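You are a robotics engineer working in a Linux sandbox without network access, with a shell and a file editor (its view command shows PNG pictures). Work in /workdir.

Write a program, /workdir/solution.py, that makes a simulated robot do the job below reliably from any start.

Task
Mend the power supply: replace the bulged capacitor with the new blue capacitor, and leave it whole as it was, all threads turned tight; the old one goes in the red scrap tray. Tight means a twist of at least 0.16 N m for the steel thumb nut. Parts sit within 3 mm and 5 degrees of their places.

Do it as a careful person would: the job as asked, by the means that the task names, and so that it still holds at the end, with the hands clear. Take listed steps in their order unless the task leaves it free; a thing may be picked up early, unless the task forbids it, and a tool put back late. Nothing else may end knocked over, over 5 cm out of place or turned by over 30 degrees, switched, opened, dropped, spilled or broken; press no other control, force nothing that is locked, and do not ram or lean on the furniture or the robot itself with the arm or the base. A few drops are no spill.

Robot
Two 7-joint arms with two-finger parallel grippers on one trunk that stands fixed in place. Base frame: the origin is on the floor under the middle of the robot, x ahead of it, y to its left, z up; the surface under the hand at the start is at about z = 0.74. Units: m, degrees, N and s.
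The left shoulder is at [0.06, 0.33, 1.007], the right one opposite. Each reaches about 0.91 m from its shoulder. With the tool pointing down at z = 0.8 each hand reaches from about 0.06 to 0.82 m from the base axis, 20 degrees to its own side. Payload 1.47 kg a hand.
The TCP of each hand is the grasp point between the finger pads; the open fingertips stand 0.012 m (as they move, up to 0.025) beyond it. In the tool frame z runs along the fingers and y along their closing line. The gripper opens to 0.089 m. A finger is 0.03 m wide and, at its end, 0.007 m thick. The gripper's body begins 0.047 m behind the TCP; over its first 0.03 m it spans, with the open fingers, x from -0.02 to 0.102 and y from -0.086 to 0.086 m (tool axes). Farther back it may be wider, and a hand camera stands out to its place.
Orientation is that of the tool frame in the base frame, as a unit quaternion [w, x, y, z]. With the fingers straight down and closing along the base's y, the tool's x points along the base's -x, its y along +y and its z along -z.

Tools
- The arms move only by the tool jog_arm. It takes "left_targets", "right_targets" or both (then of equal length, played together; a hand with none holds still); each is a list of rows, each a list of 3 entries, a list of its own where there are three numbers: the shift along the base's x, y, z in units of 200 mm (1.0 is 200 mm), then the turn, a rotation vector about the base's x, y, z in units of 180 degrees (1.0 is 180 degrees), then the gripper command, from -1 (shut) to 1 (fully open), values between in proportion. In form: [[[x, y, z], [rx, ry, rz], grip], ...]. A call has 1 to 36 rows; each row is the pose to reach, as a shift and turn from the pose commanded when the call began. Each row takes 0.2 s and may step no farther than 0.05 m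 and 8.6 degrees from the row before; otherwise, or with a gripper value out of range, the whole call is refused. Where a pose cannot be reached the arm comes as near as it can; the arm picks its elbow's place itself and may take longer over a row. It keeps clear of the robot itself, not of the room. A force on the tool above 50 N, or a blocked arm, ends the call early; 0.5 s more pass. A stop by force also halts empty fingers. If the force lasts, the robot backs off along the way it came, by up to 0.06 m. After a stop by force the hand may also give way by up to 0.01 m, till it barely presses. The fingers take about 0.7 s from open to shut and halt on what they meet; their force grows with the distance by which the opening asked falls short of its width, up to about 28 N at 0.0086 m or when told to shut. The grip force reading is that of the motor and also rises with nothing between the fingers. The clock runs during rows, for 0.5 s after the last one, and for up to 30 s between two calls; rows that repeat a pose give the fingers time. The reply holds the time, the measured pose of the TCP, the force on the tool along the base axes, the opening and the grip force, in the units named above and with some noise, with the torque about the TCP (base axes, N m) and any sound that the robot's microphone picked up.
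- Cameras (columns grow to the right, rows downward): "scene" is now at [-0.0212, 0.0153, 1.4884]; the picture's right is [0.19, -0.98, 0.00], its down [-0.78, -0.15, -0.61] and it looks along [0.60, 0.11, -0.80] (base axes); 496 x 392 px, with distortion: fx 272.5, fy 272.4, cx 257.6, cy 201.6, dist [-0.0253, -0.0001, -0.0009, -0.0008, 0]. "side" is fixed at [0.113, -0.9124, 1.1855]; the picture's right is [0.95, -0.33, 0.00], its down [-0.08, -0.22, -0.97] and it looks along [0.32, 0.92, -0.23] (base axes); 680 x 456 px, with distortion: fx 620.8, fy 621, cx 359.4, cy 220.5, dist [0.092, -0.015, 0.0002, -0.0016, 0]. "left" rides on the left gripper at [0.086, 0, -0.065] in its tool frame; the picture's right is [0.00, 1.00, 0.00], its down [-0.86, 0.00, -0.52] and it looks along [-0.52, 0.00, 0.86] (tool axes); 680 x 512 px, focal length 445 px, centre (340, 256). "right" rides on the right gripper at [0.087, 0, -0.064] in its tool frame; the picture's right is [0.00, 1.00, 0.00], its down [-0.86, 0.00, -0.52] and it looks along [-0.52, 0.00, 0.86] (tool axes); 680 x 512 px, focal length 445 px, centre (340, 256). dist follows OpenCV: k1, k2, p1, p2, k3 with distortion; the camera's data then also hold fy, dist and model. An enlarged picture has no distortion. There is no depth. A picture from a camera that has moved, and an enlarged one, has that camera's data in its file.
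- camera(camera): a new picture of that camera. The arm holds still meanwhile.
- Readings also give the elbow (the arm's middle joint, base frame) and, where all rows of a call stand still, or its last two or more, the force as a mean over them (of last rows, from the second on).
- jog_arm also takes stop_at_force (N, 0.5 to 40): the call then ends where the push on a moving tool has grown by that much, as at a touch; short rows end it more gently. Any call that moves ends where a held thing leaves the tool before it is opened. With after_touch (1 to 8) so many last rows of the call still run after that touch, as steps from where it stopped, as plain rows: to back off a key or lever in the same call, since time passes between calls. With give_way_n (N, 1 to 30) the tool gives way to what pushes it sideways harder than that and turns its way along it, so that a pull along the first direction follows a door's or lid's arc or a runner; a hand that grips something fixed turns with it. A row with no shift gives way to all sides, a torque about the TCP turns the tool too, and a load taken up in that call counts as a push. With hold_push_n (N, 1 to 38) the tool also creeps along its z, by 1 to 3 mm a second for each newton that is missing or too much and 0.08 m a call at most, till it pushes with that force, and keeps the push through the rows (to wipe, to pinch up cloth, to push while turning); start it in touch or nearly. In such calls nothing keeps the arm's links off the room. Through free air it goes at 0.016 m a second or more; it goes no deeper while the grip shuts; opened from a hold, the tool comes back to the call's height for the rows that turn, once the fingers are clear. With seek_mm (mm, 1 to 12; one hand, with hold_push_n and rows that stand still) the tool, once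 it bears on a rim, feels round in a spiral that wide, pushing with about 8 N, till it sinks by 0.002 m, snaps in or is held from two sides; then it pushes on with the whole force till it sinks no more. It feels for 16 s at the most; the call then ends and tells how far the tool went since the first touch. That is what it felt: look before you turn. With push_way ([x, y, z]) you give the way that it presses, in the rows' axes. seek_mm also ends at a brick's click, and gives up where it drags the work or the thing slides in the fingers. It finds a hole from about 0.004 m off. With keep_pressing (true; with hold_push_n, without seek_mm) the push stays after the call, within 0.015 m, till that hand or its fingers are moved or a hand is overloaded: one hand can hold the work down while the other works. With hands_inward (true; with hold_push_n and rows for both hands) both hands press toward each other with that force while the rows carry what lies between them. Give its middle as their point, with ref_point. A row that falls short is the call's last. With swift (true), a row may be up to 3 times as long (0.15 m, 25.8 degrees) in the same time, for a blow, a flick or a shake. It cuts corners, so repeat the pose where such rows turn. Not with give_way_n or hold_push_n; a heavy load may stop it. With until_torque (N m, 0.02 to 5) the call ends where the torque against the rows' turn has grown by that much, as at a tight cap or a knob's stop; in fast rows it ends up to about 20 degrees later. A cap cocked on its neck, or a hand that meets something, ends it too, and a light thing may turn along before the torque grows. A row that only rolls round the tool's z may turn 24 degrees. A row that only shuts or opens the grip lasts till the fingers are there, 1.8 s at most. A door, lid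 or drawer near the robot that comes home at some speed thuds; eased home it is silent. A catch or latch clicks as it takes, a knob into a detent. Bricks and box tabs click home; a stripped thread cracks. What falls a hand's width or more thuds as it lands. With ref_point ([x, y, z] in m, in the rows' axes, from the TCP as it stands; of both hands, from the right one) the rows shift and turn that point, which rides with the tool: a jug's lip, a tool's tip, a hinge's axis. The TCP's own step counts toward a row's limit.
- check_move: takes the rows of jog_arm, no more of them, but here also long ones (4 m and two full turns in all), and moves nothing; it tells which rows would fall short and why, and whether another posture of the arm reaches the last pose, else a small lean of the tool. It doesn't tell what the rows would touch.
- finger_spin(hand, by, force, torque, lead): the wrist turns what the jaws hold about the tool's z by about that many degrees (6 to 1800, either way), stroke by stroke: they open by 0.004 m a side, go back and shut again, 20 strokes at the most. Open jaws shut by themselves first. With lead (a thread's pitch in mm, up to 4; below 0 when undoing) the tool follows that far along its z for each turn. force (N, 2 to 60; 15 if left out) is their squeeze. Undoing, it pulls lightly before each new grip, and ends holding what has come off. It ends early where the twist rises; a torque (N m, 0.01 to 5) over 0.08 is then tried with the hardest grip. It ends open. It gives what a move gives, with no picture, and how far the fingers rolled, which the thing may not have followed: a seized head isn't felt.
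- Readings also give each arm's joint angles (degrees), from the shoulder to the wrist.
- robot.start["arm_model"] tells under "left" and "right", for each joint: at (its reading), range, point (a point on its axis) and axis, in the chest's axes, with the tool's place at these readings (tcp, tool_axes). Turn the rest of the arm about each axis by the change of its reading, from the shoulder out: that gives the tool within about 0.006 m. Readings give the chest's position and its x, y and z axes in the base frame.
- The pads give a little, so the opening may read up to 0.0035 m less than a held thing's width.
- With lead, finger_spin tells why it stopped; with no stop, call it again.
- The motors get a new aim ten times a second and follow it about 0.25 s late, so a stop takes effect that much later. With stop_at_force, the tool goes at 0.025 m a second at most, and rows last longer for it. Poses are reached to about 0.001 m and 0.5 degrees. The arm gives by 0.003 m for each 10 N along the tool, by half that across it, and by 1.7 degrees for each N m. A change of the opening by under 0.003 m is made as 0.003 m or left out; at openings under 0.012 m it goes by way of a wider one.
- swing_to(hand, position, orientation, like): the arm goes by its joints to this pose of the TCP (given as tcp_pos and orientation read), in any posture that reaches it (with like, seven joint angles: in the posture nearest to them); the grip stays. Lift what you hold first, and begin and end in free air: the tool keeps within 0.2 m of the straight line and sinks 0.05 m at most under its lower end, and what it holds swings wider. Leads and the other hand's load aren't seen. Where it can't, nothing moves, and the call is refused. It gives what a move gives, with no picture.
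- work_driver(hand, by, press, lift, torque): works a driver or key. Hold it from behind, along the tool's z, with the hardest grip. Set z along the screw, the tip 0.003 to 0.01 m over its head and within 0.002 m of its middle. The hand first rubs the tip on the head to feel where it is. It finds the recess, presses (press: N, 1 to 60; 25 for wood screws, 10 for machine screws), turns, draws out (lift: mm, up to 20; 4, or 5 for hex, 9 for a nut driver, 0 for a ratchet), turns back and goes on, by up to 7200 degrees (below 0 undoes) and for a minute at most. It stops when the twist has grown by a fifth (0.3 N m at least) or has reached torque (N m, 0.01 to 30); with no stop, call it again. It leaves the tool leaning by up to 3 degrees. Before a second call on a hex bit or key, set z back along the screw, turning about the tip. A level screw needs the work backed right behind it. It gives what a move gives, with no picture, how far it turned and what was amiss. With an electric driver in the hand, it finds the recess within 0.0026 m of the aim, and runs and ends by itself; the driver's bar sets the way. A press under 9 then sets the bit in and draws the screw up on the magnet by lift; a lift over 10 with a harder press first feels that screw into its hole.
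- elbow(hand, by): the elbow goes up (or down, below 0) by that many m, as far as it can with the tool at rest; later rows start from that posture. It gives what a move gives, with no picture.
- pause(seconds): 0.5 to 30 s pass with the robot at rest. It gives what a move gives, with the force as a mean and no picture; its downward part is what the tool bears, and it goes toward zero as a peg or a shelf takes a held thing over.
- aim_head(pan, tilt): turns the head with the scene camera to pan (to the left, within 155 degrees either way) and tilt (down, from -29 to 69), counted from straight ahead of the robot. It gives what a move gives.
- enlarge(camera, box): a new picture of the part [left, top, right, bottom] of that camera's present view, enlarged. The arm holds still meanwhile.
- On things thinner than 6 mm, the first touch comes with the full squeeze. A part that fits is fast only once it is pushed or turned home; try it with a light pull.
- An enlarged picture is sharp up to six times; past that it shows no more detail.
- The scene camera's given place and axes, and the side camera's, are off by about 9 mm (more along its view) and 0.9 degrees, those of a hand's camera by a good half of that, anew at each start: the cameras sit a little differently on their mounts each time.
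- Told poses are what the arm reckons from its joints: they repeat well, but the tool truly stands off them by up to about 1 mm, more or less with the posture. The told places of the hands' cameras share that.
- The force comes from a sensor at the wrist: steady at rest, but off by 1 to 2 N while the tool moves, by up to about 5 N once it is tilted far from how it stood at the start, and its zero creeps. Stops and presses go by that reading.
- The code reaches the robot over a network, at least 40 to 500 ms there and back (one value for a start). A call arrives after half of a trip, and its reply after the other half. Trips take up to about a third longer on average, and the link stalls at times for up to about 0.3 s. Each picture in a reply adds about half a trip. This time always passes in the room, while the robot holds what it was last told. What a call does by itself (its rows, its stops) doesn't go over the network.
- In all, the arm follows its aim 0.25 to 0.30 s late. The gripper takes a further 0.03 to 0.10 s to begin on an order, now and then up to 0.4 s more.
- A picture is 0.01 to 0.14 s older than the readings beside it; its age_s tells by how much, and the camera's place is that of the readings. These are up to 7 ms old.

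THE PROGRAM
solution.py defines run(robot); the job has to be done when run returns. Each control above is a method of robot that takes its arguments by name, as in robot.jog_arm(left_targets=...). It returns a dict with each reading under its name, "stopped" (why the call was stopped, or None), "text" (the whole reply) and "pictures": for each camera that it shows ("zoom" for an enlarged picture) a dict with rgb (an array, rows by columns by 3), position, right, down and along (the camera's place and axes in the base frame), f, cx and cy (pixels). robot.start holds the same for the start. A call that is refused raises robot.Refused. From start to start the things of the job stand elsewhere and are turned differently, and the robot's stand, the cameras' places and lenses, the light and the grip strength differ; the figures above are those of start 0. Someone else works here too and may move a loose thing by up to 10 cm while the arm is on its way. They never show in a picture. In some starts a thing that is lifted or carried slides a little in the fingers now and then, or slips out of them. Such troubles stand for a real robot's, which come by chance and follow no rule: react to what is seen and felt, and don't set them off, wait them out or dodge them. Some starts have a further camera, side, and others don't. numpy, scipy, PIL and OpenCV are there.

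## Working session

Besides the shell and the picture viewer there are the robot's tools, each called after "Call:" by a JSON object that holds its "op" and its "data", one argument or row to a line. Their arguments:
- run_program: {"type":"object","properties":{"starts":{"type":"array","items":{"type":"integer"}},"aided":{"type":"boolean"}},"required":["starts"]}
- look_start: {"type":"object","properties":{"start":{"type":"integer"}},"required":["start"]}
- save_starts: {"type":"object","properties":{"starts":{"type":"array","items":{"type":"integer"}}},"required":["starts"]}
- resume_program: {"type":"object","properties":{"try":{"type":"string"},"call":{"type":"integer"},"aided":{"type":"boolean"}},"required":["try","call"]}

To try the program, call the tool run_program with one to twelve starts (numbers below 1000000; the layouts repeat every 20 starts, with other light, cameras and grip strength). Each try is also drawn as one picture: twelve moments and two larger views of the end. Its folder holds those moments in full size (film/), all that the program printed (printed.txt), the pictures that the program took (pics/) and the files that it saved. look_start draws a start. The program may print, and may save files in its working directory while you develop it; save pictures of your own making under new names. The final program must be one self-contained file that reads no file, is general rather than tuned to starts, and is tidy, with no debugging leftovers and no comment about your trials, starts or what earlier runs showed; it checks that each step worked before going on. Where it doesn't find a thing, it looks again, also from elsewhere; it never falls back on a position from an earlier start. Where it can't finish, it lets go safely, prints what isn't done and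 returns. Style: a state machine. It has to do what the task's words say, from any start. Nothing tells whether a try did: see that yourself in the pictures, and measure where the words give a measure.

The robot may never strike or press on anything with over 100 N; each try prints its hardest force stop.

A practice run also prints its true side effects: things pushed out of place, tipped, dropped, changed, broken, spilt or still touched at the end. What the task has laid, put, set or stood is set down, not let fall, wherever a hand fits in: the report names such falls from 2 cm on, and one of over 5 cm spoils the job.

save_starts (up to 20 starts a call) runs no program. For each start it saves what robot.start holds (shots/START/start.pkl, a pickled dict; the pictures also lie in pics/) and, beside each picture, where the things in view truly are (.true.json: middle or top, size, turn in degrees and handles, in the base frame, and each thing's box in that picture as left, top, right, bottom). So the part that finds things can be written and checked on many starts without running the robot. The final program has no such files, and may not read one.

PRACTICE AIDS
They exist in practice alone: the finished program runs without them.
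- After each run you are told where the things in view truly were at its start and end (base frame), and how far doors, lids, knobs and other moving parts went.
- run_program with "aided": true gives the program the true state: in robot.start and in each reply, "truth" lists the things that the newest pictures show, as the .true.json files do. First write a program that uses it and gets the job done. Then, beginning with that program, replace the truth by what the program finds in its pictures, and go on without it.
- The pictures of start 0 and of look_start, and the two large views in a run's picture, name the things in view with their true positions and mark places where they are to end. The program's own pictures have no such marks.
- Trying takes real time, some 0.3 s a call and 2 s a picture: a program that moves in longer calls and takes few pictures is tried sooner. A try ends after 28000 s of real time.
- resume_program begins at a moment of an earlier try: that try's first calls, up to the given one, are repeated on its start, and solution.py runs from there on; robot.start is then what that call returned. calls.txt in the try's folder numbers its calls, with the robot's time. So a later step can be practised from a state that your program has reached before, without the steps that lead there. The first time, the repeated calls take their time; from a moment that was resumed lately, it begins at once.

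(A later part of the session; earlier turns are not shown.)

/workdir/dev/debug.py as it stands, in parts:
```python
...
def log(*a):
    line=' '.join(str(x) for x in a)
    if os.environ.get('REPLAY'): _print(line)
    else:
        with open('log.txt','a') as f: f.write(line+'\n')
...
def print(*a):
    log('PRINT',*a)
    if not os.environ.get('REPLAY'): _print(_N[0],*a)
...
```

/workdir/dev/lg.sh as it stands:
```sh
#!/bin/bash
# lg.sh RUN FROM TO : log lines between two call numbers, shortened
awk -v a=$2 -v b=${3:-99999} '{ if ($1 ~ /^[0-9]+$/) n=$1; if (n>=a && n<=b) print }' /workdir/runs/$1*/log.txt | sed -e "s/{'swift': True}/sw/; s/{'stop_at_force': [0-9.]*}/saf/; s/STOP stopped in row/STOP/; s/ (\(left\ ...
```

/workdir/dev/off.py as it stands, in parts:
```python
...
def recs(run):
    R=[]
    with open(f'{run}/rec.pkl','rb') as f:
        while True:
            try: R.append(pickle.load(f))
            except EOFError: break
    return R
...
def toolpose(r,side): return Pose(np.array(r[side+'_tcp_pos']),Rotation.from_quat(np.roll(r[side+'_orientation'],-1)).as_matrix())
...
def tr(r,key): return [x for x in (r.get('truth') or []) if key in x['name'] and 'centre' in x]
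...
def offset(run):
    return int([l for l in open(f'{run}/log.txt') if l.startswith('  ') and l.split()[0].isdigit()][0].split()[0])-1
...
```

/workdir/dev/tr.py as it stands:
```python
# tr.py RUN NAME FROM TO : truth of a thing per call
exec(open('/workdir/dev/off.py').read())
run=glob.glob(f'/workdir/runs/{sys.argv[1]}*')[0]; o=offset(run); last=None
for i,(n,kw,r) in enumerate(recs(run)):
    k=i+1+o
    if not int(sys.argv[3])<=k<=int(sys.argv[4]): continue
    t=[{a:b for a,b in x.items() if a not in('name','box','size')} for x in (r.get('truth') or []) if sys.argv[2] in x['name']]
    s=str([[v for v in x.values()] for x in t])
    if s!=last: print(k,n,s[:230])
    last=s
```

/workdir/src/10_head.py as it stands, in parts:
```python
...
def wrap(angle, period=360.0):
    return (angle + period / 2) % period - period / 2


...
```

```bash
cd /workdir && W=200 dev/lg.sh 034_start19 335 350 | cut -c1-190 | sed 's/ Tz=[^ ]*//; s/ J7.*STOP/ STOP/' | grep -v "fit [LNOTB]"; W=200 dev/lg.sh 034_start19 196 232 | cut -c1-190 | sed 's/ Tz=[^ ]*//; s/ J7.*STOP/ STOP/' | grep -v "fit [LNOT]"; python3 dev/tr.py 034_start19 cover 60 350 | awk 'NR%1==0' | cut -c1-150 | tail -40; python3 dev/tr.py 034_start19 chassis 0 400 | cut -c1-150 | awk 'NR%6==1'
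```

```text
 335 t=747.7 l n=18 d=[ -2. 0. -19.2] r=0.4 saf p=[0.4941 0.0546 0.8601] y=90.5 l=[ 0.1 -0.4] F=[0.3, 0.2, -1.1] w=0.056 g=28.0 STOP 10
 336 t=748.5 l n=1 d=[0. 0. 5.8] r=0.0 p=[0.4941 0.0549 0.8656] y=90.6 l=[ 0.1 -0.4] F=[-0.6, 0.4, -1.8] w=0.056 g=28.3 J7=-50 
 337 t=750.8 l n=17 d=[ 1.4 -1.2 -18.8] r=0.6 saf p=[0.4951 0.0535 0.8608] y=90.0 l=[0. 0.2] F=[-0.5, 0.4, -1.7] w=0.056 g=27.6 STOP 8
 338 t=751.6 l n=1 d=[0. 0. 5.1] r=0.0 p=[0.4954 0.0532 0.8656] y=90.2 l=[-0. 0.2] F=[-0.2, 0.8, -1.6] w=0.056 g=28.1 J7=-51 
 339 t=755.6 l n=17 d=[ -1.2 1.7 -18.8] r=0.2 saf p=[0.4945 0.0549 0.8506] y=90.2 l=[-0.2 -0. ] F=[-0.4, 0.7, -0.7] w=0.056 g=27.4 STOP 17
 340 t=756.7 l n=1 d=[0. 0. 0.] r=0.0 p=[0.4945 0.0548 0.8505] y=90.0 l=[-0.2 -0. ] F=[-0.6, 0.8, 0.1] w=0.0616 g=0.0 J7=-51 
 341 t=757.7 l n=1 d=[0. 0. 0.] r=0.0 p=[0.4945 0.0548 0.8505] y=90.0 l=[-0.2 -0. ] F=[-0.6, 0.9, 0.1] w=0.0704 g=0.1 J7=-51 
 342 t=759.4 l n=5 d=[-0. 0.1 65. ] r=0.0 p=[0.494 0.0551 0.9159] y=90.0 l=[-0.3 -0.2] F=[-0.5, 0.8, -0.1] w=0.0704 g=0.0 J7=-53 
 343 t=760.2 l n=1 d=[ 1.9 -1.7 -0.1] r=0.3 sw p=[0.4964 0.0536 0.9155] y=90.0 l=[-0.2 -0. ] F=[0.1, 0.8, 0.0] w=0.0704 g=0.0 J7=-53 
 344 camera 'left'
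 fit COVER pic344 r=0.01 [0.4953 0.0669 0.8509] d=[-0.8 1.6 -0.1] yaw=-89.98 sup=0.73 seen=0.41 tint=0.96 OK 0.3s
== fetch right thumb nut (call 344, t=760)
 345 t=763.7 l n=12 d=[-166.2 386.5 161.4] r=112.2 sw p=[0.3291 0.4399 1.0769] y=-157.9 l=[-0.1 -0. ] F=[-0.4, 0.9, 0.3] w=0.0704 g=0.0 J7=-2 
 346 t=767.6 r n=12 d=[ 255. 298. -245.] r=42.9 sw p=[ 0.5856 -0.1426 0.8331] y=115.2 l=[-0.3 -0.2] F=[0.3, 0.4, -0.4] w=0.0372 g=0.1 J7=104 
 347 elbow {'hand': 'right', 'by': 0.2}
 348 camera 'right'
 349 t=774.5 r n=11 d=[ 0.5 -1.4 -65.2] r=0.1 saf p=[ 0.5858 -0.1437 0.7674] y=115.1 l=[-0.2 -0.1] F=[0.2, 0.0, -0.1] w=0.0372 g=0.0 J7=96 
 350 t=775.7 r n=1 d=[0. 0. 0.] r=0.0 p=[ 0.5857 -0.1427 0.7672] y=115.2 l=[-0.2 -0. ] F=[0.1, 0.1, 0.0] w=0.024 g=27.6 J7=96 
 196 t=473.9 l n=20 d=[231.5 9. 113. ] r=14.9 {'swift': False} p=[0.4963 0.053 0.8985] y=90.1 l=[ 0. -0.2] F=[-0.1, 0.5, -0.3] w=0.028 g=28.6 J7=-51 
 197 pause {'seconds': 0.5}
 198 camera 'left'
 fit HOLE pic198 r=0.01 [ 0.4965 -0.014 0.8647] d=[ 0.5 2.8 -13.8] yaw=0.00 sup=1.00 seen=1.00 tint=1.00 OK 0.1s
 199 t=476.8 l n=4 d=[-1.2 -0.5 -9.1] r=0.2 saf p=[0.4955 0.0523 0.8892] y=89.7 l=[-0.1 -0.1] F=[0.2, -0.1, -0.4] w=0.028 g=28.1 J7=-51 
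 200 t=479.2 l n=26 d=[ -0.1 0.1 -29. ] r=0.1 saf p=[0.4952 0.0524 0.8842] y=89.7 l=[-0.2 -0.1] F=[-0.2, 0.7, 0.9] w=0.028 g=27.8 STOP 9
 201 t=480.0 l n=1 d=[0. 0. 5.1] r=0.0 p=[0.495 0.0525 0.8891] y=89.7 l=[-0.1 -0.1] F=[-0.5, 0.8, -0.5] w=0.028 g=28.0 J7=-51 
 202 t=482.3 l n=26 d=[ -0.1 -0.9 -28.9] r=0.4 saf p=[0.4952 0.0519 0.8843] y=90.2 l=[-0.2 0.4] F=[-0.3, 1.0, 0.4] w=0.028 g=28.2 STOP 8
 203 t=483.1 l n=1 d=[0. 0. 5.] r=0.0 p=[0.4953 0.0518 0.8895] y=90.2 l=[-0.2 0.4] F=[-0.4, 0.4, -0.5] w=0.028 g=28.3 J7=-51 
 204 t=485.5 l n=26 d=[ -0.3 1.7 -29.1] r=0.4 saf p=[0.4946 0.0534 0.8835] y=90.0 l=[-0.4 -0.1] F=[-0.4, 0.5, 0.6] w=0.028 g=27.9 STOP 9
 205 t=486.3 l n=1 d=[0. 0. 5.8] r=0.0 p=[0.4944 0.0534 0.8897] y=89.9 l=[ 0.2 -0. ] F=[0.1, 0.5, -0.3] w=0.028 g=27.8 J7=-51 
 206 t=488.5 l n=26 d=[ 1.5 -0.8 -29.3] r=0.1 saf p=[0.4956 0.0523 0.8845] y=89.8 l=[0.1 0.1] F=[-1.1, -0.1, 0.1] w=0.028 g=27.9 STOP 8
 207 t=489.4 l n=1 d=[0. 0. 4.8] r=0.0 p=[0.4961 0.0525 0.8892] y=89.8 l=[0.1 0.1] F=[0.0, 0.6, -0.5] w=0.028 g=28.0 J7=-50 
 208 t=495.1 l n=26 d=[ -2. 0.1 -28.9] r=0.2 saf p=[0.4945 0.0527 0.8643] y=90.0 l=[-0.2 -0. ] F=[0.2, 0.5, 0.3] w=0.028 g=27.7 STOP 26
 209 t=496.1 l n=1 d=[0. 0. 0.] r=0.0 p=[0.4945 0.0527 0.8642] y=90.0 l=[-0.2 -0. ] F=[0.1, 0.3, 0.3] w=0.0332 g=0.1 J7=-50 
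 210 t=497.2 l n=1 d=[0. 0. 0.] r=0.0 p=[0.4945 0.0526 0.8643] y=90.2 l=[-0.2 -0. ] F=[0.0, 0.5, 0.3] w=0.0424 g=0.0 J7=-49 
 211 t=498.8 l n=5 d=[ 0. 0.1 65. ] r=0.0 p=[0.4941 0.0525 0.9297] y=90.2 l=[-0.2 -0.1] F=[-0.4, 0.4, 0.3] w=0.0424 g=0.0 J7=-52 
 212 t=499.7 l n=1 d=[ 1.8 0.8 -1.2] r=0.3 sw p=[0.4956 0.0537 0.928 ] y=90.1 l=[0.2 0.1] F=[-0.3, 0.6, 0.0] w=0.0424 g=0.1 J7=-52 
 213 camera 'left'
 fit BAR pic213 r=0.01 [0.4955 0.0646 0.845 ] d=[-0.5 -0.8 1. ] yaw=-90.13 sup=0.81 seen=1.00 tint=1.00 OK 0.2s
== fetch insulating strip (call 213, t=500)
 214 t=503.1 l n=12 d=[-196.2 -260.6 -99.7] r=0.1 sw p=[ 0.2992 -0.2073 0.8289] y=90.2 l=[-0.2 -0. ] F=[-0.1, 0.3, 0.8] w=0.0612 g=0.0 J7=-9 
 215 camera 'left'
 fit STRIP pic215 r=0.02 [ 0.2999 -0.1949 0.744 ] d=[0.2 0.2 0. ] yaw=-89.71 sup=0.81 seen=0.58 tint=1.00 OK 0.1s
 fit COVER pic215 r=0.01 [ 0.383 -0.0704 0.8 ] d=[-3. -1.9 0. ] yaw=-87.39 sup=0.62 seen=0.13 tint=0.00 no 0.2s
 216 t=508.0 l n=12 d=[ 0.4 0.3 -72. ] r=0.2 saf p=[ 0.3004 -0.2067 0.7609] y=90.2 l=[ 0. -0.] F=[-0.1, 0.3, 0.6] w=0.0612 g=0.2 STOP 10
 217 t=508.8 l n=1 d=[0. 0. 2.9] r=0.0 p=[ 0.3004 -0.2068 0.7643] y=90.2 l=[-0.2 -0. ] F=[0.1, 0.2, 0.3] w=0.0612 g=0.1 J7=-7 
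 218 t=510.4 l n=1 d=[0. 0. 0.] r=0.0 p=[ 0.3003 -0.2068 0.7643] y=90.2 l=[-0. 0.2] F=[0.1, 0.3, 0.3] w=0.0468 g=27.9 J7=-7 
 219 t=511.6 l n=3 d=[ 0. 0. 20.] r=0.0 p=[ 0.3003 -0.2064 0.784 ] y=90.2 l=[-0. 0.2] F=[-0.1, 0.6, 0.0] w=0.0468 g=27.8 J7=-8 
== put_on insulating strip (call 219, t=512)
 220 t=517.2 l n=24 d=[195.7 260.1 112.2] r=0.3 {'swift': False} p=[0.4962 0.0529 0.8963] y=90.2 l=[0.2 0.1] F=[0.1, 0.0, -0.1] w=0.0468 g=27.8 J7=-50 
 221 pause {'seconds': 0.5}
 222 camera 'left'
 fit HOLE pic222 r=0.01 [ 0.4966 -0.0145 0.8639] d=[ 0.1 2.3 -11.6] yaw=0.00 sup=0.95 seen=1.00 tint=1.00 OK 0.1s
 223 t=520.1 l n=4 d=[-1.1 0.4 -9. ] r=0.1 saf p=[0.4949 0.0541 0.8871] y=90.2 l=[0.2 0.1] F=[0.3, 0.3, 0.0] w=0.0468 g=27.8 J7=-50 
 224 t=522.4 l n=21 d=[ 0. -0.1 -23. ] r=0.1 saf p=[0.4949 0.0534 0.8812] y=89.9 l=[-0.4 0.1] F=[-0.4, 0.6, 0.2] w=0.0468 g=28.0 STOP 9
 225 t=523.2 l n=1 d=[0. 0. 6.1] r=0.0 p=[0.4947 0.0539 0.888 ] y=89.9 l=[0.1 0.2] F=[0.0, 0.3, 0.2] w=0.0468 g=28.2 J7=-51 
 226 t=525.3 l n=21 d=[ 0.2 -1.1 -23.5] r=0.1 saf p=[0.4951 0.0527 0.8819] y=89.8 l=[0. 0.3] F=[0.3, 0.9, 0.5] w=0.0468 g=27.7 STOP 8
 227 t=526.2 l n=1 d=[0. 0. 5.4] r=0.0 p=[0.495 0.0528 0.8881] y=89.8 l=[0.1 0.2] F=[0.2, 0.1, -0.4] w=0.0468 g=27.2 J7=-51 
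 228 t=528.4 l n=21 d=[ -0. 1.9 -23.5] r=0.2 saf p=[0.4942 0.0543 0.8817] y=90.3 l=[-0. 0.3] F=[-0.8, 0.6, 1.2] w=0.0468 g=27.6 STOP 8
 229 t=529.3 l n=1 d=[0. 0. 5.6] r=0.0 p=[0.4949 0.0544 0.8883] y=90.5 l=[0.1 0.2] F=[0.0, 1.0, 0.3] w=0.0468 g=27.5 J7=-50 
 230 t=531.5 l n=21 d=[ 1.3 -0.7 -23.7] r=0.4 saf p=[0.4957 0.0534 0.8827] y=89.7 l=[0. 0.3] F=[-1.0, 0.1, 1.1] w=0.0468 g=28.1 STOP 8
 231 t=532.3 l n=1 d=[0. 0. 4.6] r=0.0 p=[0.4968 0.0537 0.8872] y=89.8 l=[0. 0.2] F=[0.4, -0.1, 0.2] w=0.0468 g=27.6 J7=-51 
 232 t=536.9 l n=21 d=[ -2.4 0. -22.9] r=0.2 saf p=[0.4943 0.0532 0.8681] y=90.0 l=[ 0. -0.3] F=[0.1, 0.5, 1.1] w=0.0468 g=28.0 STOP 20
284 jog_arm [[[0.495, 0.066, 0.831], -90.0, 0, [0.801, 0.861]]]
285 jog_arm [[[0.495, 0.065, 0.836], -90.0, 0, [0.806, 0.867]]]
286 jog_arm [[[0.496, 0.065, 0.831], -90.0, 0, [0.8, 0.862]]]
287 jog_arm [[[0.496, 0.065, 0.836], -90.0, 0, [0.805, 0.866]]]
288 jog_arm [[[0.495, 0.065, 0.832], -90.0, 1, [0.801, 0.864]]]
289 jog_arm [[[0.495, 0.066, 0.836], -90.0, 1, [0.805, 0.867]]]
290 jog_arm [[[0.495, 0.064, 0.831], -90.0, 0, [0.8, 0.861]]]
291 jog_arm [[[0.496, 0.065, 0.837], -90.0, 0, [0.806, 0.867]]]
292 jog_arm [[[0.495, 0.066, 0.831], -90.0, 0, [0.8, 0.861]]]
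293 jog_arm [[[0.495, 0.066, 0.836], -90.0, 0, [0.806, 0.867]]]
294 jog_arm [[[0.495, 0.065, 0.831], -90.0, 0, [0.801, 0.862]]]
295 jog_arm [[[0.496, 0.065, 0.836], -90.0, 0, [0.806, 0.867]]]
296 jog_arm [[[0.495, 0.065, 0.829], -90.0, 0, [0.799, 0.86]]]
297 jog_arm [[[0.495, 0.065, 0.838], -90.0, 0, [0.807, 0.868]]]
298 jog_arm [[[0.495, 0.065, 0.858], -90.0, 0, [0.827, 0.888]]]
299 jog_arm [[[0.387, -0.069, 0.795], -90.0, 0, [0.765, 0.826]]]
300 jog_arm [[[0.387, -0.069, 0.77], -90.0, 0, [0.74, 0.801]]]
301 jog_arm [[[0.387, -0.068, 0.77], -90.0, 0, [0.74, 0.8]]]
307 jog_arm [[[0.388, -0.068, 0.77], -90.0, 0, [0.74, 0.8]]]
308 jog_arm [[[0.389, -0.069, 0.77], -90.0, 0, [0.74, 0.8]]]
309 jog_arm [[[0.391, -0.069, 0.77], -90.0, 0, [0.74, 0.8]]]
321 jog_arm [[[0.392, -0.069, 0.77], -90.0, 0, [0.74, 0.801]]]
322 jog_arm [[[0.392, -0.07, 0.79], -90.0, 0, [0.76, 0.82]]]
323 jog_arm [[[0.496, 0.064, 0.902], -90.0, 0, [0.872, 0.933]]]
324 pause [[[0.496, 0.064, 0.903], -90.0, 0, [0.872, 0.933]]]
326 jog_arm [[[0.495, 0.065, 0.837], -90.0, 0, [0.806, 0.867]]]
327 jog_arm [[[0.494, 0.065, 0.83], -90.0, 0, [0.8, 0.861]]]
328 jog_arm [[[0.495, 0.065, 0.837], -90.0, 0, [0.807, 0.867]]]
329 jog_arm [[[0.494, 0.064, 0.83], -90.0, 0, [0.8, 0.861]]]
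330 jog_arm [[[0.494, 0.064, 0.837], -90.0, 0, [0.806, 0.867]]]
331 jog_arm [[[0.494, 0.066, 0.83], -90.0, 0, [0.8, 0.86]]]
332 jog_arm [[[0.495, 0.066, 0.836], -90.0, 0, [0.806, 0.866]]]
333 jog_arm [[[0.495, 0.064, 0.83], -90.0, 0, [0.8, 0.861]]]
334 jog_arm [[[0.496, 0.065, 0.837], -90.0, 0, [0.806, 0.867]]]
335 jog_arm [[[0.494, 0.065, 0.83], -90.0, 0, [0.799, 0.861]]]
336 jog_arm [[[0.494, 0.066, 0.836], -89.0, 0, [0.805, 0.867]]]
337 jog_arm [[[0.495, 0.064, 0.831], -90.0, 0, [0.8, 0.862]]]
338 jog_arm [[[0.495, 0.064, 0.836], -90.0, 0, [0.805, 0.866]]]
339 jog_arm [[[0.494, 0.066, 0.821], -90.0, 0, [0.791, 0.851]]]
340 jog_arm [[[0.494, 0.065, 0.821], -90.0, 0, [0.791, 0.851]]]
1 jog_arm [[[0.54, 0.065, 0.8], -90.0, 0, [0.74, 0.86]]]
34 jog_arm [[[0.54, 0.065, 0.8], -90.0, 0, [0.74, 0.86]]]
118 jog_arm []
345 jog_arm []
```

```bash
cd /workdir && for r in runs/03[234]_*; do python3 - $r <<'EOF'
import sys,re
r=sys.argv[1]; out=[]; cur=None
for l in open(r+'/log.txt'):
    if l.startswith('=='):
        cur=None
        if l.startswith('== put_on'): cur=[l.split()[2][:5],-1]; out.append(cur)
    elif cur and 'stop_at_force' in l: cur[1]+=1
print(r[5:],out)
EOF
done; grep -n "camera" runs/034_start19/log.txt | sed -n '18,34p' | tr '\n' ' '; grep -A8 "== lift_off" runs/034_start19/log.txt | grep fit | cut -c1-120; cat dev/off.py
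```

```text
032_start10 [['clamp', 1], ['insul', 3], ['cover', -1], ['cover', 1]]
032_start11 [['clamp', 1], ['insul', 1], ['cover', 1]]
032_start12 [['clamp', 1], ['insul', 1], ['cover', 1]]
032_start13 [['clamp', 1], ['insul', 1], ['cover', 1]]
032_start6 []
032_start8 [['clamp', 1], ['insul', 1], ['cover', 1]]
032_start9 [['clamp', 1], ['insul', 1], ['cover', 1]]
033_start6 []
033_start9 [['clamp', -1], ['clamp', 1], ['insul', 1], ['cover', 1]]
034_start14 [['clamp', 1], ['insul', 1], ['cover', 1]]
034_start15 [['clamp', 1], ['insul', 1], ['cover', 1]]
034_start16 [['clamp', 1], ['insul', 1], ['cover', 1]]
034_start17 [['clamp', 1], ['insul', -1], ['insul', 1], ['cover', 1]]
034_start18 [['clamp', 1], ['insul', -1], ['insul', 1], ['cover', 1]]
034_start19 [['clamp', 5], ['insul', 5], ['cover', 9], ['cover', 9], ['cover', 7]]
034_start2 [['clamp', 1], ['insul', 1], ['cover', 1]]
034_start6 [['clamp', 3], ['insul', 1], ['cover', 1]]
113:  61 camera {'camera': 'left'} 147:  92 camera {'camera': 'right'} 178:  120 camera {'camera': 'left'} 192:  131 camera {'camera': 'left'} 205:  141 camera {'camera': 'left'} 218:  151 camera {'camera': 'left'} 226:  157 camera {'camera': 'left'} 235:  164 camera {'camera': 'left'} 240:  166 camera {'camera': 'left'} 245:  168 camera {'camera': 'left'} 257:  174 camera {'camera': 'left'} 273:  189 camera {'camera': 'left'} 277:  191 camera {'camera': 'left'} 291:  198 camera {'camera': 'left'} 307:  213 camera {'camera': 'left'} 311:  215 camera {'camera': 'left'} 321:  222 camera {'camera': 'left'}      fit COVER pic120 r=0.01 [0.4957 0.0667 0.8507] d=[-0.4  1.3 -0.3] yaw=-90.35 sup=0.83 seen=0.41 tint=0.94 OK 0.3s
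     fit STRIP pic131 r=0.01 [0.4962 0.0661 0.8479] d=[ 0.2  0.7 -0.1] yaw=-90.44 sup=0.90 seen=0.60 tint=1.00 OK 0.2s
     fit BAR pic141 r=0.01 [0.4956 0.0653 0.8448] d=[-0.4 -0.1  0.8] yaw=-90.47 sup=0.70 seen=1.00 tint=1.00 OK 0.2s
# offline helpers
import sys,glob,json,pickle,os,time
import numpy as np, cv2
_src=''.join(open(f).read() for f in sorted(glob.glob('/workdir/src/[0-9]*.py')))
exec(compile(_src,'sol','exec'),globals())
np.set_printoptions(precision=4,suppress=True,linewidth=170)
def recs(run):
    R=[]
    with open(f'{run}/rec.pkl','rb') as f:
        while True:
            try: R.append(pickle.load(f))
            except EOFError: break
    return R
def pics(run):
    "list of (call number, camera, data, reply)"
    out=[]; last=None
    files=[f for f in sorted(glob.glob(f'{run}/pics/*.png')) if not os.path.basename(f).startswith('000')]
    for i,(n,kw,r) in enumerate(recs(run)):
        if 'left_tcp_pos' in r: last=r
        for c,p in r['pictures'].items():
            f=files[len(out):len(out)+1]; assert not f or f[0].endswith(c+'.png')
            if f:
                p=dict(p); p['rgb']=cv2.imread(f[0])[...,::-1]; out.append((i+1,c,p,dict(last,truth=r.get('truth'))))
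    return out
def toolpose(r,side): return Pose(np.array(r[side+'_tcp_pos']),Rotation.from_quat(np.roll(r[side+'_orientation'],-1)).as_matrix())
def mkpic(c,p,r,mount=np.zeros(6)):
    if c in('left','right'):
        T=toolpose(r,c); w=r[c+'_gripper_width']
        return Picture(p,mount,[T.outer(finger_points(w,s)) for s in(1,-1)])
    return Picture(p,mount)
def draw(pic,items,crop=None,scale=1,text=''):
    im=np.ascontiguousarray(pic.data['rgb']).copy()
    im=(im*(0.6+0.4*pic.clear[...,None])).astype(np.uint8)
    o=np.zeros(2)
    if crop is not None:
        c=pic.project(crop[0]); h=crop[1]; o=np.round(c-h)
        im=cv2.warpAffine(im,np.float32([[1,0,-o[0]],[0,1,-o[1]]]),(2*h,2*h))
    im=cv2.resize(im,None,fx=scale,fy=scale,interpolation=cv2.INTER_CUBIC)
    for sh,pose in items:
        pts,_=sh.edges(pose,pic.eye,0.002)
        for u,v in (pic.project(pose.outer(pts))-o+0.5)*scale-0.5:
            if abs(u)<5000 and abs(v)<5000: cv2.circle(im,(int(u*16),int(v*16)),12,(255,0,255),-1,cv2.LINE_AA,4)
    cv2.putText(im,text,(2,12),0,0.42,(0,0,0),3); cv2.putText(im,text,(2,12),0,0.42,(255,255,0),1)
    return im
def sheet(ims,cols,out='/workdir/dev/v.png'):
    h=max(i.shape[0] for i in ims); w=max(i.shape[1] for i in ims); rows=(len(ims)+cols-1)//cols
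    S=np.zeros((rows*h,cols*w,3),np.uint8)
    for k,i in enumerate(ims): S[k//cols*h:k//cols*h+i.shape[0],k%cols*w:k%cols*w+i.shape[1]]=i
    cv2.imwrite(out,S[...,::-1])
def tr(r,key): return [x for x in (r.get('truth') or []) if key in x['name'] and 'centre' in x]
def mounts(run):
    f=sorted(glob.glob(f'{run}/snap/*.pkl'),key=lambda s:int(os.path.basename(s)[:-4]))
    d=pickle.load(open(f[-1],'rb')); return {'left':d['arms'][0][1],'right':d['arms'][1][1]},d
def offset(run):
    return int([l for l in open(f'{run}/log.txt') if l.startswith('  ') and l.split()[0].isdigit()][0].split()[0])-1
def cpics(run):
    M,_=mounts(run); o=offset(run)
    return {n+o:(mkpic(c,p,r,M.get(c,np.zeros(6))),r,c) for n,c,p,r in pics(run)}
```

```bash
cd /workdir && awk '/== plug_in/,/== fetch/' runs/034_start19/log.txt | cut -c1-200 | sed 's/ Tz=[^ ]*//'; python3 dev/tr.py 034_start19 "blue cap" 100 200 | cut -c1-200 | awk 'NR%5==0' | tail -12
```

```text
== plug_in new capacitor (call 171, t=432)
  172 t=437.9 l n=24 d=[ 70.9 296.5  53.7] r=49.6 {'swift': False} p=[0.4965 0.0646 0.8674] y=89.9 l=[0.4 0.1] F=[-0.2, 0.0, 0.3] w=0.0268 g=27.3 J7=-52 J4=116 
  173 pause {'seconds': 0.5}
  174 camera {'camera': 'left'}
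     fit NEW_CAP pic174 r=0.01 [0.4972 0.0645 0.8678] d=[ 0.9 -0.5  0. ] yaw=179.78 sup=0.69 seen=1.00 tint=1.00 OK 0.1s
  175 t=441.2 l n=4 d=[ -1.    0.6 -17. ] r=0.1 {'stop_at_force': 3.0} p=[0.4948 0.0657 0.8502] y=89.9 l=[0.4 0.1] F=[-0.3, -0.1, 0.1] w=0.0268 g=27.9 J7=-51 J4=117 
  176 t=443.2 l n=12 d=[  0.1   0.  -12.9] r=0.1 {'stop_at_force': 3.0} p=[0.4942 0.0662 0.8456] y=89.9 l=[0.4 0.1] F=[-0.2, 0.5, -0.4] w=0.0268 g=28.3 J7=-51 J4=117 STOP stopped in row 7 (left
  177 t=445.8 l n=10 d=[0. 0. 0.] r=0.0 {'hold_push_n': 20} p=[0.4948 0.0661 0.8369] y=90.0 l=[0.4 0.4] F=[-9.0, 7.5, 18.7] w=0.0268 g=28.0 J7=-50 J4=117  heard: snap
  178 t=446.7 l n=1 d=[0.  0.  5.6] r=0.0  p=[0.4948 0.0662 0.8369] y=90.0 l=[0.3 0.3] F=[-4.9, 4.7, 8.8] w=0.0268 g=28.0 J7=-50 J4=117 
  179 t=447.5 l n=1 d=[0.  0.  2.6] r=0.0  p=[0.4947 0.0662 0.8369] y=90.0 l=[0.3 0.3] F=[-2.4, 3.1, 2.8] w=0.0268 g=27.9 J7=-50 J4=118 
  180 t=448.4 l n=1 d=[0.  0.  0.8] r=0.0  p=[0.4948 0.0662 0.8369] y=89.8 l=[0.2 0.4] F=[-3.2, 2.7, 1.6] w=0.0268 g=28.0 J7=-50 J4=117 
  181 t=449.2 l n=1 d=[0.  0.  0.4] r=0.0  p=[0.4948 0.0662 0.8369] y=89.8 l=[0.2 0.4] F=[-3.2, 2.8, 1.6] w=0.0268 g=27.8 J7=-50 J4=117 
  182 t=450.1 l n=1 d=[0.  0.  0.4] r=0.0  p=[0.4948 0.0662 0.8369] y=89.8 l=[0.2 0.4] F=[-3.3, 2.8, 1.5] w=0.0268 g=28.0 J7=-50 J4=117 
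  183 t=450.9 l n=1 d=[ 0.4 -0.5  0. ] r=0.4  p=[0.4945 0.0664 0.8369] y=90.4 l=[0.1 0.1] F=[-2.3, 2.5, -0.6] w=0.0268 g=28.0 J7=-50 J4=118 
  184 t=452.3 l n=4 d=[0. 0. 2.] r=0.0  p=[0.4945 0.0664 0.8369] y=90.4 l=[0.1 0.1] F=[-2.1, 2.5, -3.1] w=0.0268 g=28.0 J7=-50 J4=118 
  185 t=453.8 l n=1 d=[0. 0. 0.] r=0.0  p=[0.4946 0.0663 0.8371] y=90.4 l=[0.1 0.1] F=[-0.2, 0.2, 0.4] w=0.0324 g=0.1 J7=-50 J4=118 
  186 t=454.9 l n=1 d=[0. 0. 0.] r=0.0  p=[0.4946 0.0663 0.837 ] y=90.4 l=[0.1 0.1] F=[-0.1, 0.3, 0.5] w=0.0404 g=0.2 J7=-50 J4=118 
  187 t=456.5 l n=5 d=[ 0.  -0.1 65. ] r=0.0  p=[0.4956 0.0653 0.9038] y=90.3 l=[ 0.1 -0.2] F=[0.3, 0.5, 0.1] w=0.0404 g=0.0 J7=-53 J4=114 
  188 t=457.4 l n=1 d=[0.6 5.  9.2] r=0.3 {'swift': True} p=[0.4956 0.0698 0.9136] y=89.8 l=[ 0.1 -0.2] F=[-0.1, 0.1, -0.5] w=0.0888 g=0.0 J7=-54 J4=114 
  189 camera {'camera': 'left'}
     fit NEW_CAP pic189 r=0.01 [0.4954 0.0655 0.838 ] d=[-0.7  0.1  0. ] yaw=179.97 sup=0.84 seen=1.00 tint=1.00 OK 0.0s
== fetch clamp bar (call 189, t=457)
166 camera [[[0.424, -0.232, 0.767], -140.0, 0, [0.74, 0.794]]]
176 jog_arm [[[0.494, 0.111, 0.811], -90.0, 0, [0.784, 0.838]], [[0.494, 0.065, 0.819], -90.0, 0, [0.792, 0.846]], [[0.494, 0.019, 0.811], -90.0, 0, [0.784, 0.838]]]
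191 camera [[[0.494, 0.065, 0.81], -90.0, 0, [0.783, 0.837]]]
```

```bash
cd /workdir && cat > dev/t30.py <<'EOF'
exec(open('/workdir/dev/off.py').read())
import re
res={}
for run in sorted(glob.glob('/workdir/runs/0[23]*_start*')):
    if not os.path.exists(run+'/log.txt') or not os.path.exists(run+'/rec.pkl'): continue
    try: o=offset(run)
    except Exception: continue
    if o: continue
    R=recs(run); k=int(run.split('start')[1])%20
    L=open(run+'/log.txt').read().split('\n')
    for i,l in enumerate(L):
        m=re.match(r'== put_on (\w+)',l)
        if not m: continue
        key={'clamp':'bar','insulating':'strip','cover':'cover'}[m.group(1)]
        calls=[x for x in L[i+1:i+12] if 'stop_at_force' in x]
        if not calls or any(x.startswith('==') for x in L[i+1:i+4]): continue
        n=int(calls[0].split()[0]); r=R[n-1][2]; t=tr(r,key)
        caps=[c for j in range(n,max(n-60,0),-1) for c in tr(R[j-1][2],'blue cap') if abs(c['centre'][2]-.811)<.002]
        S=tr(R[0][2],'cover') or tr(R[1][2],'cover')
        if not t or not S: continue
        side='left' if ' l n=' in calls[0] else 'right'; T=toolpose(r,side)
        d=np.array(t[0]['centre'])-S[0]['centre']; d[2]=0
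        e=(d@T.axes)[:2]*1000
        res.setdefault(key,[]).append(e); print(os.path.basename(run),key,side,e.round(1),round(wrap(t[0]['yaw']-S[0]['yaw'],180)))
for k,v in res.items(): print(k,np.mean(v,0),np.std(v,0),len(v))
EOF
python3 dev/t30.py | tail -64 | awk '{printf "%s | ", $0; if (NR%3==0) print ""}'; grep -h "fit COVER.*r=0.01 .*0.85" runs/03[24]*/log.txt | awk '{print $5,$6,$7,$8,$9,$10,$11,$12}' | head -40 | paste - -
```

```text
021_start3 strip left [-1. -0.] 0 | 021_start3 cover left [0. 0.] 0 | 021_start4 bar right [ 1. -1.] 0 | 
021_start4 strip right [ 1. -0.] 0 | 021_start4 cover right [0. 0.] 0 | 021_start5 bar left [0. 0.] 0 | 
021_start5 strip left [0. 1.] 0 | 021_start5 cover left [0. 0.] 0 | 021_start7 bar left [-1.  0.] 0 | 
021_start7 strip left [0. 0.] 0 | 021_start7 cover left [0. 0.] 0 | 022_start0 bar left [1. 0.] 0 | 
022_start0 strip left [0. 0.] 0 | 022_start0 cover left [0. 0.] 0 | 032_start10 bar left [0. 0.] 0 | 
032_start10 strip left [1. 0.] 0 | 032_start10 cover left [0. 0.] 0 | 032_start11 bar left [-0.  1.] 0 | 
032_start11 strip left [0. 0.] 0 | 032_start11 cover left [0. 0.] 0 | 032_start12 bar left [-0.7  0.7] 0 | 
032_start12 strip left [-1.4 -0. ] 0 | 032_start12 cover left [-2.1 -0.7] 0 | 032_start13 bar left [0. 0.] 0 | 
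032_start13 strip left [-1. -0.] 0 | 032_start13 cover left [0. 0.] 0 | 032_start8 bar left [-1.  0.] 0 | 
032_start8 strip left [0. 0.] 0 | 032_start8 cover left [-1. -0.] 0 | 032_start9 bar right [-0. -1.] 0 | 
032_start9 strip right [0. 0.] 0 | 032_start9 cover right [0. 0.] 0 | 033_start9 bar right [0. 0.] 0 | 
033_start9 strip right [0. 0.] 0 | 033_start9 cover right [-1.  0.] 0 | 034_start14 bar left [0. 0.] 0 | 
034_start14 strip left [ 0. -1.] 0 | 034_start14 cover left [0. 0.] 0 | 034_start15 bar left [0. 0.] 0 | 
034_start15 strip left [-1. -0.] 0 | 034_start15 cover left [0. 0.] 0 | 034_start16 bar left [1. 0.] 0 | 
034_start16 strip left [-0. -1.] 0 | 034_start16 cover left [-0.  1.] 1 | 034_start17 bar left [ 1. -0.] 0 | 
034_start17 strip left [ 1. -1.] 0 | 034_start17 cover left [-0. -1.] 0 | 034_start18 bar left [0. 0.] 0 | 
034_start18 strip left [ 0. -1.] 0 | 034_start18 cover left [0. 0.] 0 | 034_start19 bar left [ 1. -0.] 0 | 
034_start19 strip left [-1. -0.] 0 | 034_start19 cover left [0. 0.] 0 | 034_start19 cover left [0. 0.] 0 | 
034_start19 cover left [0. 0.] 0 | 034_start2 bar left [0. 0.] 0 | 034_start2 strip left [-0.7 -0.7] 0 | 
034_start2 cover left [ 0.  -1.4] 0 | 034_start6 bar left [0. 0.] 0 | 034_start6 strip left [0. 0.] 0 | 
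034_start6 cover left [1. 0.] 0 | bar [2.8814 0.2161] [12.8168  0.6159] 26 | strip [-0.101  -0.1779] [0.6994 0.4805] 21 | 
cover [-0.1362 -0.092 ] [0.5544 0.4328] 23 | [0.4945 0.0662 0.85 ] d=[-0.2 1.4 -1. ]	[0.4951 0.0662 0.85 ] d=[ 0.4 1.5 -1.
[0.4952 0.065 0.8508] d=[ 0.1 0.5 -0.2] yaw=-90.10	[0.4953 0.0639 0.8507] d=[ 0.2 -0.6 -0.3] yaw=-90.18
[0.656 0.0426 0.8509] d=[-1. 0.6 -0.1] yaw=-45.04 sup=0.91	[0.6569 0.0432 0.8514] d=[-0.2 1.2 0.4] yaw=-44.90 sup=0.90
[0.4961 0.0678 0.8508] d=[-0. 0.8 -0.2] yaw=-90.07 sup=0.91	[0.496 0.0682 0.8508] d=[-0.1 1.3 -0.2] yaw=-90.20 sup=0.88
[0.5448 0.1176 0.8506] d=[-0.2 1.2 -0.4] yaw=-89.93 sup=0.87	[0.5457 0.0164 0.8506] d=[-0.3 0.4 -0.4] yaw=-89.99 sup=0.86
[0.5468 0.0155 0.8504] d=[ 0.8 -0.5 -0.6] yaw=-89.96	[ 0.5445 -0.0356 0.8507] d=[ 0.1 -0.2 -0.3]
[ 0.5445 -0.0355 0.8507] d=[ 0.1 -0.2 -0.3]	[0.5443 0.1642 0.8511] d=[-0.4 0.3 0.1] yaw=-89.88 sup=0.91
[0.5451 0.1638 0.8512] d=[ 0.4 -0.1 0.2] yaw=-89.83	[0.5948 0.0155 0.8501] d=[-0.5 0.8 -0.9] yaw=-90.04 sup=0.85
[0.5958 0.0143 0.8503] d=[ 0.5 -0.3 -0.7] yaw=-89.84	[0.5442 0.0149 0.8502] d=[-0. 0.4 -0.8] yaw=-89.89 sup=0.90
[0.5441 0.015 0.8505] d=[-0.2 0.5 -0.5] yaw=-89.31 sup=0.90	[0.4956 0.1658 0.8503] d=[-0.2 0.7 -0.7] yaw=-89.97 sup=0.82
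[0.4962 0.1651 0.8504] d=[ 0.5 0. -0.6] yaw=-90.13	[0.4945 0.0158 0.8502] d=[-0.1 1.2 -0.8] yaw=-89.94 sup=0.90
[0.4944 0.0142 0.8503] d=[-0.2 -0.4 -0.7] yaw=-90.19 sup=0.84	[0.4944 0.0141 0.8504] d=[-0.2 -0.5 -0.6] yaw=-90.19 sup=0.88
[ 0.3782 -0.1607 0.8 ] d=[ 0.6 -0.3	[0.495 0.0152 0.8503] d=[ 0.4 0.6 -0.7] yaw=-90.09
[0.4957 0.0667 0.8507] d=[-0.4 1.3 -0.3] yaw=-90.35 sup=0.83	[0.4953 0.0669 0.8509] d=[-0.8 1.6 -0.1] yaw=-89.98 sup=0.73
[0.6561 0.0436 0.8504] d=[-0.8 0.6 -0.6] yaw=-44.94 sup=0.83	[0.6572 0.0434 0.8503] d=[ 0.3 0.3 -0.7] yaw=-44.75
[0.5451 0.1166 0.8505] d=[-0.2 0.4 -0.5] yaw=-89.96 sup=0.88	[0.5457 0.1154 0.8505] d=[ 0.5 -0.8 -0.5] yaw=-89.71
```

```bash
cd /workdir && W=200 dev/lg.sh 034_start17 138 170 | cut -c1-170 | sed 's/ Tz=[^ ]*//; s/ J7.*STOP/ STOP/' | grep -v "fit [NCSB]"; python3 dev/tr.py 034_start17 "tray" 138 150 | cut -c1-150;  python3 dev/tr.py 034_start17 "bulged" 138 160 | cut -c1-150
```

```text
 138 t=382.8 l n=1 d=[ 0.3 -5.3 -24.9] r=0.1 sw p=[0.4966 0.1654 0.8875] y=89.8 l=[0.2 0.1] F=[-0.5, -0.2, -0.3] w=0.0416 g=0.0 J7=-67 
 139 t=386.8 l n=11 d=[ -0.2 -0.1 -49.9] r=0.1 saf p=[0.496 0.1648 0.838 ] y=90.4 l=[-0.3 0.2] F=[-0.4, -0.3, -0.1] w=0.0412 g=0.1 J7=-65 
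 140 t=387.8 l n=1 d=[0. 0. 0.] r=0.0 p=[0.4956 0.1647 0.8382] y=90.3 l=[-0.2 0.2] F=[-2.2, -0.3, 0.8] w=0.0272 g=27.6 J7=-65 
 141 t=391.1 l n=13 d=[ 0. 0. 25.] r=0.0 p=[0.4966 0.1649 0.8625] y=90.4 l=[-0.2 0.1] F=[-0.5, -0.5, -1.1] w=0.0272 g=28.5 J7=-66 heard: pop
== scrap_old bulged capacitor (call 141, t=391)
 142 t=395.6 l n=19 d=[-194.1 45.7 -19.6] r=10.0 {'swift': False} p=[0.3017 0.2101 0.8428] y=80.0 l=[-0.2 0. ] F=[-0.3, -0.5, -0.7] w=0.0272 g=27.5 J7=-87 
 143 camera 'left'
 fit TRAY pic143 r=0.02 [0.3059 0.2149 0.768 ] d=[4. 3.7 0. ] yaw=-93.74 sup=0.71 seen=0.54 tint=1.00 OK 0.1s
 144 t=397.1 l n=2 d=[ 4. 3.9 -19.9] r=0.0 {'swift': False} p=[0.3057 0.2147 0.8227] y=80.0 l=[-0.2 0.1] F=[-0.8, -0.2, -0.5] w=0.0272 g=27.4 J7=-87 
 145 t=399.6 l n=21 d=[ 0. -0. -32.9] r=0.0 saf p=[0.3066 0.2141 0.8076] y=80.0 l=[-0.2 0. ] F=[-0.7, -0.3, -0.4] w=0.0272 g=27.5 STOP 9
PRINT scrap_old: the bulged capacitor did not come to rest where it should
== recover bulged capacitor (call 145, t=400)
 146 t=402.4 l n=9 d=[ 0. 0. 20.] r=0.0 saf p=[0.3057 0.2143 0.8275] y=80.0 l=[-0.2 0. ] F=[-0.6, -0.4, -0.7] w=0.0272 g=27.9 J7=-87 
== park bulged capacitor (call 146, t=402)
 147 t=405.9 l n=10 d=[98.4 10.4 -8.3] r=55.3 {'swift': False} p=[0.4044 0.2247 0.8187] y=135.4 l=[-0.4 0.2] F=[-0.5, -0.2, -0.6] w=0.0272 g=27.4 J7=-33 
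 148 t=408.3 l n=21 d=[ 0. -0. -32.8] r=0.1 saf p=[0.4046 0.2251 0.8034] y=135.4 l=[-0.5 0.2] F=[-0.2, -0.5, -0.3] w=0.0272 g=27.8 STOP 8
 149 t=409.4 l n=1 d=[0. 0. 0.] r=0.0 p=[0.4045 0.2251 0.8034] y=135.4 l=[-0.5 0.2] F=[-0.5, -0.6, -0.3] w=0.0328 g=0.1 J7=-31 
 150 t=410.4 l n=1 d=[0. 0. 0.] r=0.0 p=[0.4045 0.2251 0.8034] y=135.4 l=[-0.5 0.2] F=[-0.3, -0.6, -0.2] w=0.0416 g=0.1 J7=-31 
 151 t=412.1 l n=5 d=[ 0.1 0.3 65. ] r=0.0 p=[0.4042 0.2251 0.869 ] y=135.4 l=[-0.4 0.2] F=[-0.5, -0.5, -0.4] w=0.0416 g=0.0 J7=-36 
== review (call 151, t=412)
 152 t=413.8 l n=5 d=[-77.9 -39.8 141.2] r=10.5 sw p=[0.3264 0.1856 1.0096] y=125.0 l=[ 0.2 -0.4] F=[-0.6, -0.5, -0.3] w=0.0888 g=0.0 J7=-42 
 153 elbow {'hand': 'left', 'by': 0.2}
 154 camera 'left'
 155 t=416.9 l n=6 d=[ 8.9 50. 0.2] r=90.0 sw p=[0.3358 0.2352 1.009 ] y=-144.6 l=[-0.1 0.3] F=[-0.5, -0.6, -0.7] w=0.0888 g=0.0 J7=33 
 156 elbow {'hand': 'left', 'by': 0.2}
 157 camera 'left'
 fit OLD_CAP pic154 r=0.01 [0.4046 0.2245 0.794 ] d=[ 0.5 -0.4 0. ] yaw=-134.87 sup=0.91 seen=1.00 tint=1.00 OK 0.1s
 fit TRAY pic154 r=0.01 [0.3052 0.2152 0.768 ] d=[-0.7 0.3 0. ] yaw=-94.23 sup=0.82 seen=1.00 tint=1.00 OK 0.1s
 fit OLD_CAP pic157 r=0.01 [0.4043 0.2251 0.794 ] d=[-0.3 0.6 0. ] yaw=-134.87 sup=0.79 seen=1.00 tint=1.00 OK 0.1s
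 fit TRAY pic157 r=0.01 [0.3049 0.2156 0.768 ] d=[-0.2 0.4 0. ] yaw=-94.00 sup=0.74 seen=1.00 tint=0.99 OK 0.1s
== fetch bulged capacitor (call 157, t=418)
 158 t=421.5 l n=5 d=[ 68.8 -10.3 -150.8] r=10.1 sw p=[0.4033 0.2246 0.8585] y=-135.0 l=[-0.1 0.2] F=[-0.8, -0.2, -0.6] w=0.0412 g=0.0 J7=56 
 159 camera 'left'
 fit OLD_CAP pic159 r=0.02 [0.4043 0.2242 0.794 ] d=[-0. -0.9 0. ] yaw=-134.87 sup=0.76 seen=1.00 tint=1.00 OK 0.1s
 fit TRAY pic159 r=0.01 [0.3068 0.2154 0.768 ] d=[ 1.9 -0.2 0. ] yaw=-93.98 sup=0.79 seen=0.69 tint=1.00 OK 0.2s
 160 t=427.1 l n=11 d=[ 0.2 -0.8 -64.9] r=0.1 saf p=[0.4047 0.2241 0.7939] y=-135.0 l=[-0.1 -0. ] F=[-0.4, -0.4, -0.4] w=0.0412 g=0.1 J7=61 
 161 t=428.4 l n=1 d=[0. 0. 0.] r=0.0 p=[0.4046 0.2241 0.7939] y=-135.0 l=[-0.1 -0. ] F=[-0.5, -0.2, 0.0] w=0.0268 g=27.7 J7=61 
 162 t=429.6 l n=3 d=[ 0. 0. 20.] r=0.0 p=[0.4043 0.2242 0.8138] y=-135.0 l=[-0.1 -0. ] F=[-0.6, -0.6, -0.6] w=0.0268 g=27.9 J7=59 
== scrap_old bulged capacitor (call 162, t=430)
 163 t=431.8 l n=7 d=[-97.4 -8.7 29. ] r=5.2 {'swift': False} p=[0.3073 0.2155 0.8435] y=-140.1 l=[-0. 0.1] F=[-0.7, -0.7, -0.8] w=0.0268 g=27.9 J7=51 
 164 camera 'left'
 fit TRAY pic164 r=0.02 [0.3045 0.2174 0.768 ] d=[-2.3 2. 0. ] yaw=-94.26 sup=0.61 seen=0.74 tint=0.80 OK 0.1s
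 fit TRAY pic164 r=0.13 [0.3051 0.215 0.768 ] d=[-1.8 -0.4 0. ] yaw=-93.17 sup=0.68 seen=0.74 tint=0.81 OK 0.9s
 165 t=434.1 l n=2 d=[ -1.8 -0.4 -20.1] r=0.0 {'swift': False} p=[0.3054 0.2151 0.8233] y=-140.1 l=[0.1 0. ] F=[-0.5, -0.6, -0.7] w=0.0268 g=27.3 J7=51 
 166 t=438.3 l n=21 d=[ -0. 0. -33.1] r=0.0 saf p=[0.3055 0.2148 0.7979] y=-140.1 l=[0.1 0. ] F=[-0.6, -0.1, 0.2] w=0.0268 g=28.3 STOP 17
 167 t=439.3 l n=1 d=[0. 0. 0.] r=0.0 p=[0.3055 0.2148 0.7979] y=-140.1 l=[0.1 0. ] F=[-0.5, -0.4, -0.2] w=0.0324 g=0.1 J7=52 
 168 t=440.6 l n=1 d=[0. 0. 0.] r=0.0 p=[0.3055 0.2148 0.7979] y=-140.1 l=[0.1 0. ] F=[-0.5, -0.4, -0.4] w=0.0404 g=0.0 J7=52 
 169 t=442.3 l n=5 d=[ 0. -0.1 65. ] r=0.0 p=[0.3052 0.2149 0.8633] y=-140.1 l=[ 0. -0.] F=[-0.3, -0.6, -0.4] w=0.0404 g=0.1 J7=51 
== check_tray bulged capacitor (call 169, t=442)
 170 t=443.9 l n=2 d=[ 0.4 0.6 56.8] r=5.0 sw p=[0.3056 0.2155 0.9191] y=-145.3 l=[-0.1 0.1] F=[-0.5, -0.6, -0.5] w=0.0884 g=0.0 J7=46 
138 jog_arm [[[0.304, 0.215, 0.744], -94.0], [[0.304, 0.215, 0.754], -94.0, 0, [0.74, 0.768]]]
138 jog_arm [[[0.495, 0.165, 0.811], -90.0, 0, [0.784, 0.838]]]
140 jog_arm [[[0.495, 0.165, 0.811], -90.0, 1, [0.783, 0.838]]]
141 jog_arm [[[0.496, 0.165, 0.826], -90.0, 2, [0.799, 0.854]]]
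142 jog_arm [[[0.301, 0.21, 0.807], -100.0, 2, [0.779, 0.834]]]
143 camera [[[0.301, 0.211, 0.806], -100.0, 2, [0.779, 0.834]]]
144 jog_arm [[[0.305, 0.215, 0.786], -100.0, 2, [0.759, 0.814]]]
145 jog_arm [[[0.306, 0.214, 0.771], -100.0, 2, [0.744, 0.799]]]
146 jog_arm [[[0.306, 0.215, 0.791], -100.0, 2, [0.764, 0.819]]]
147 jog_arm [[[0.404, 0.225, 0.782], -45.0, 2, [0.755, 0.81]]]
148 jog_arm [[[0.404, 0.225, 0.767], -45.0, 2, [0.74, 0.795]]]
149 jog_arm [[[0.404, 0.224, 0.767], -45.0, 0, [0.74, 0.794]]]
```

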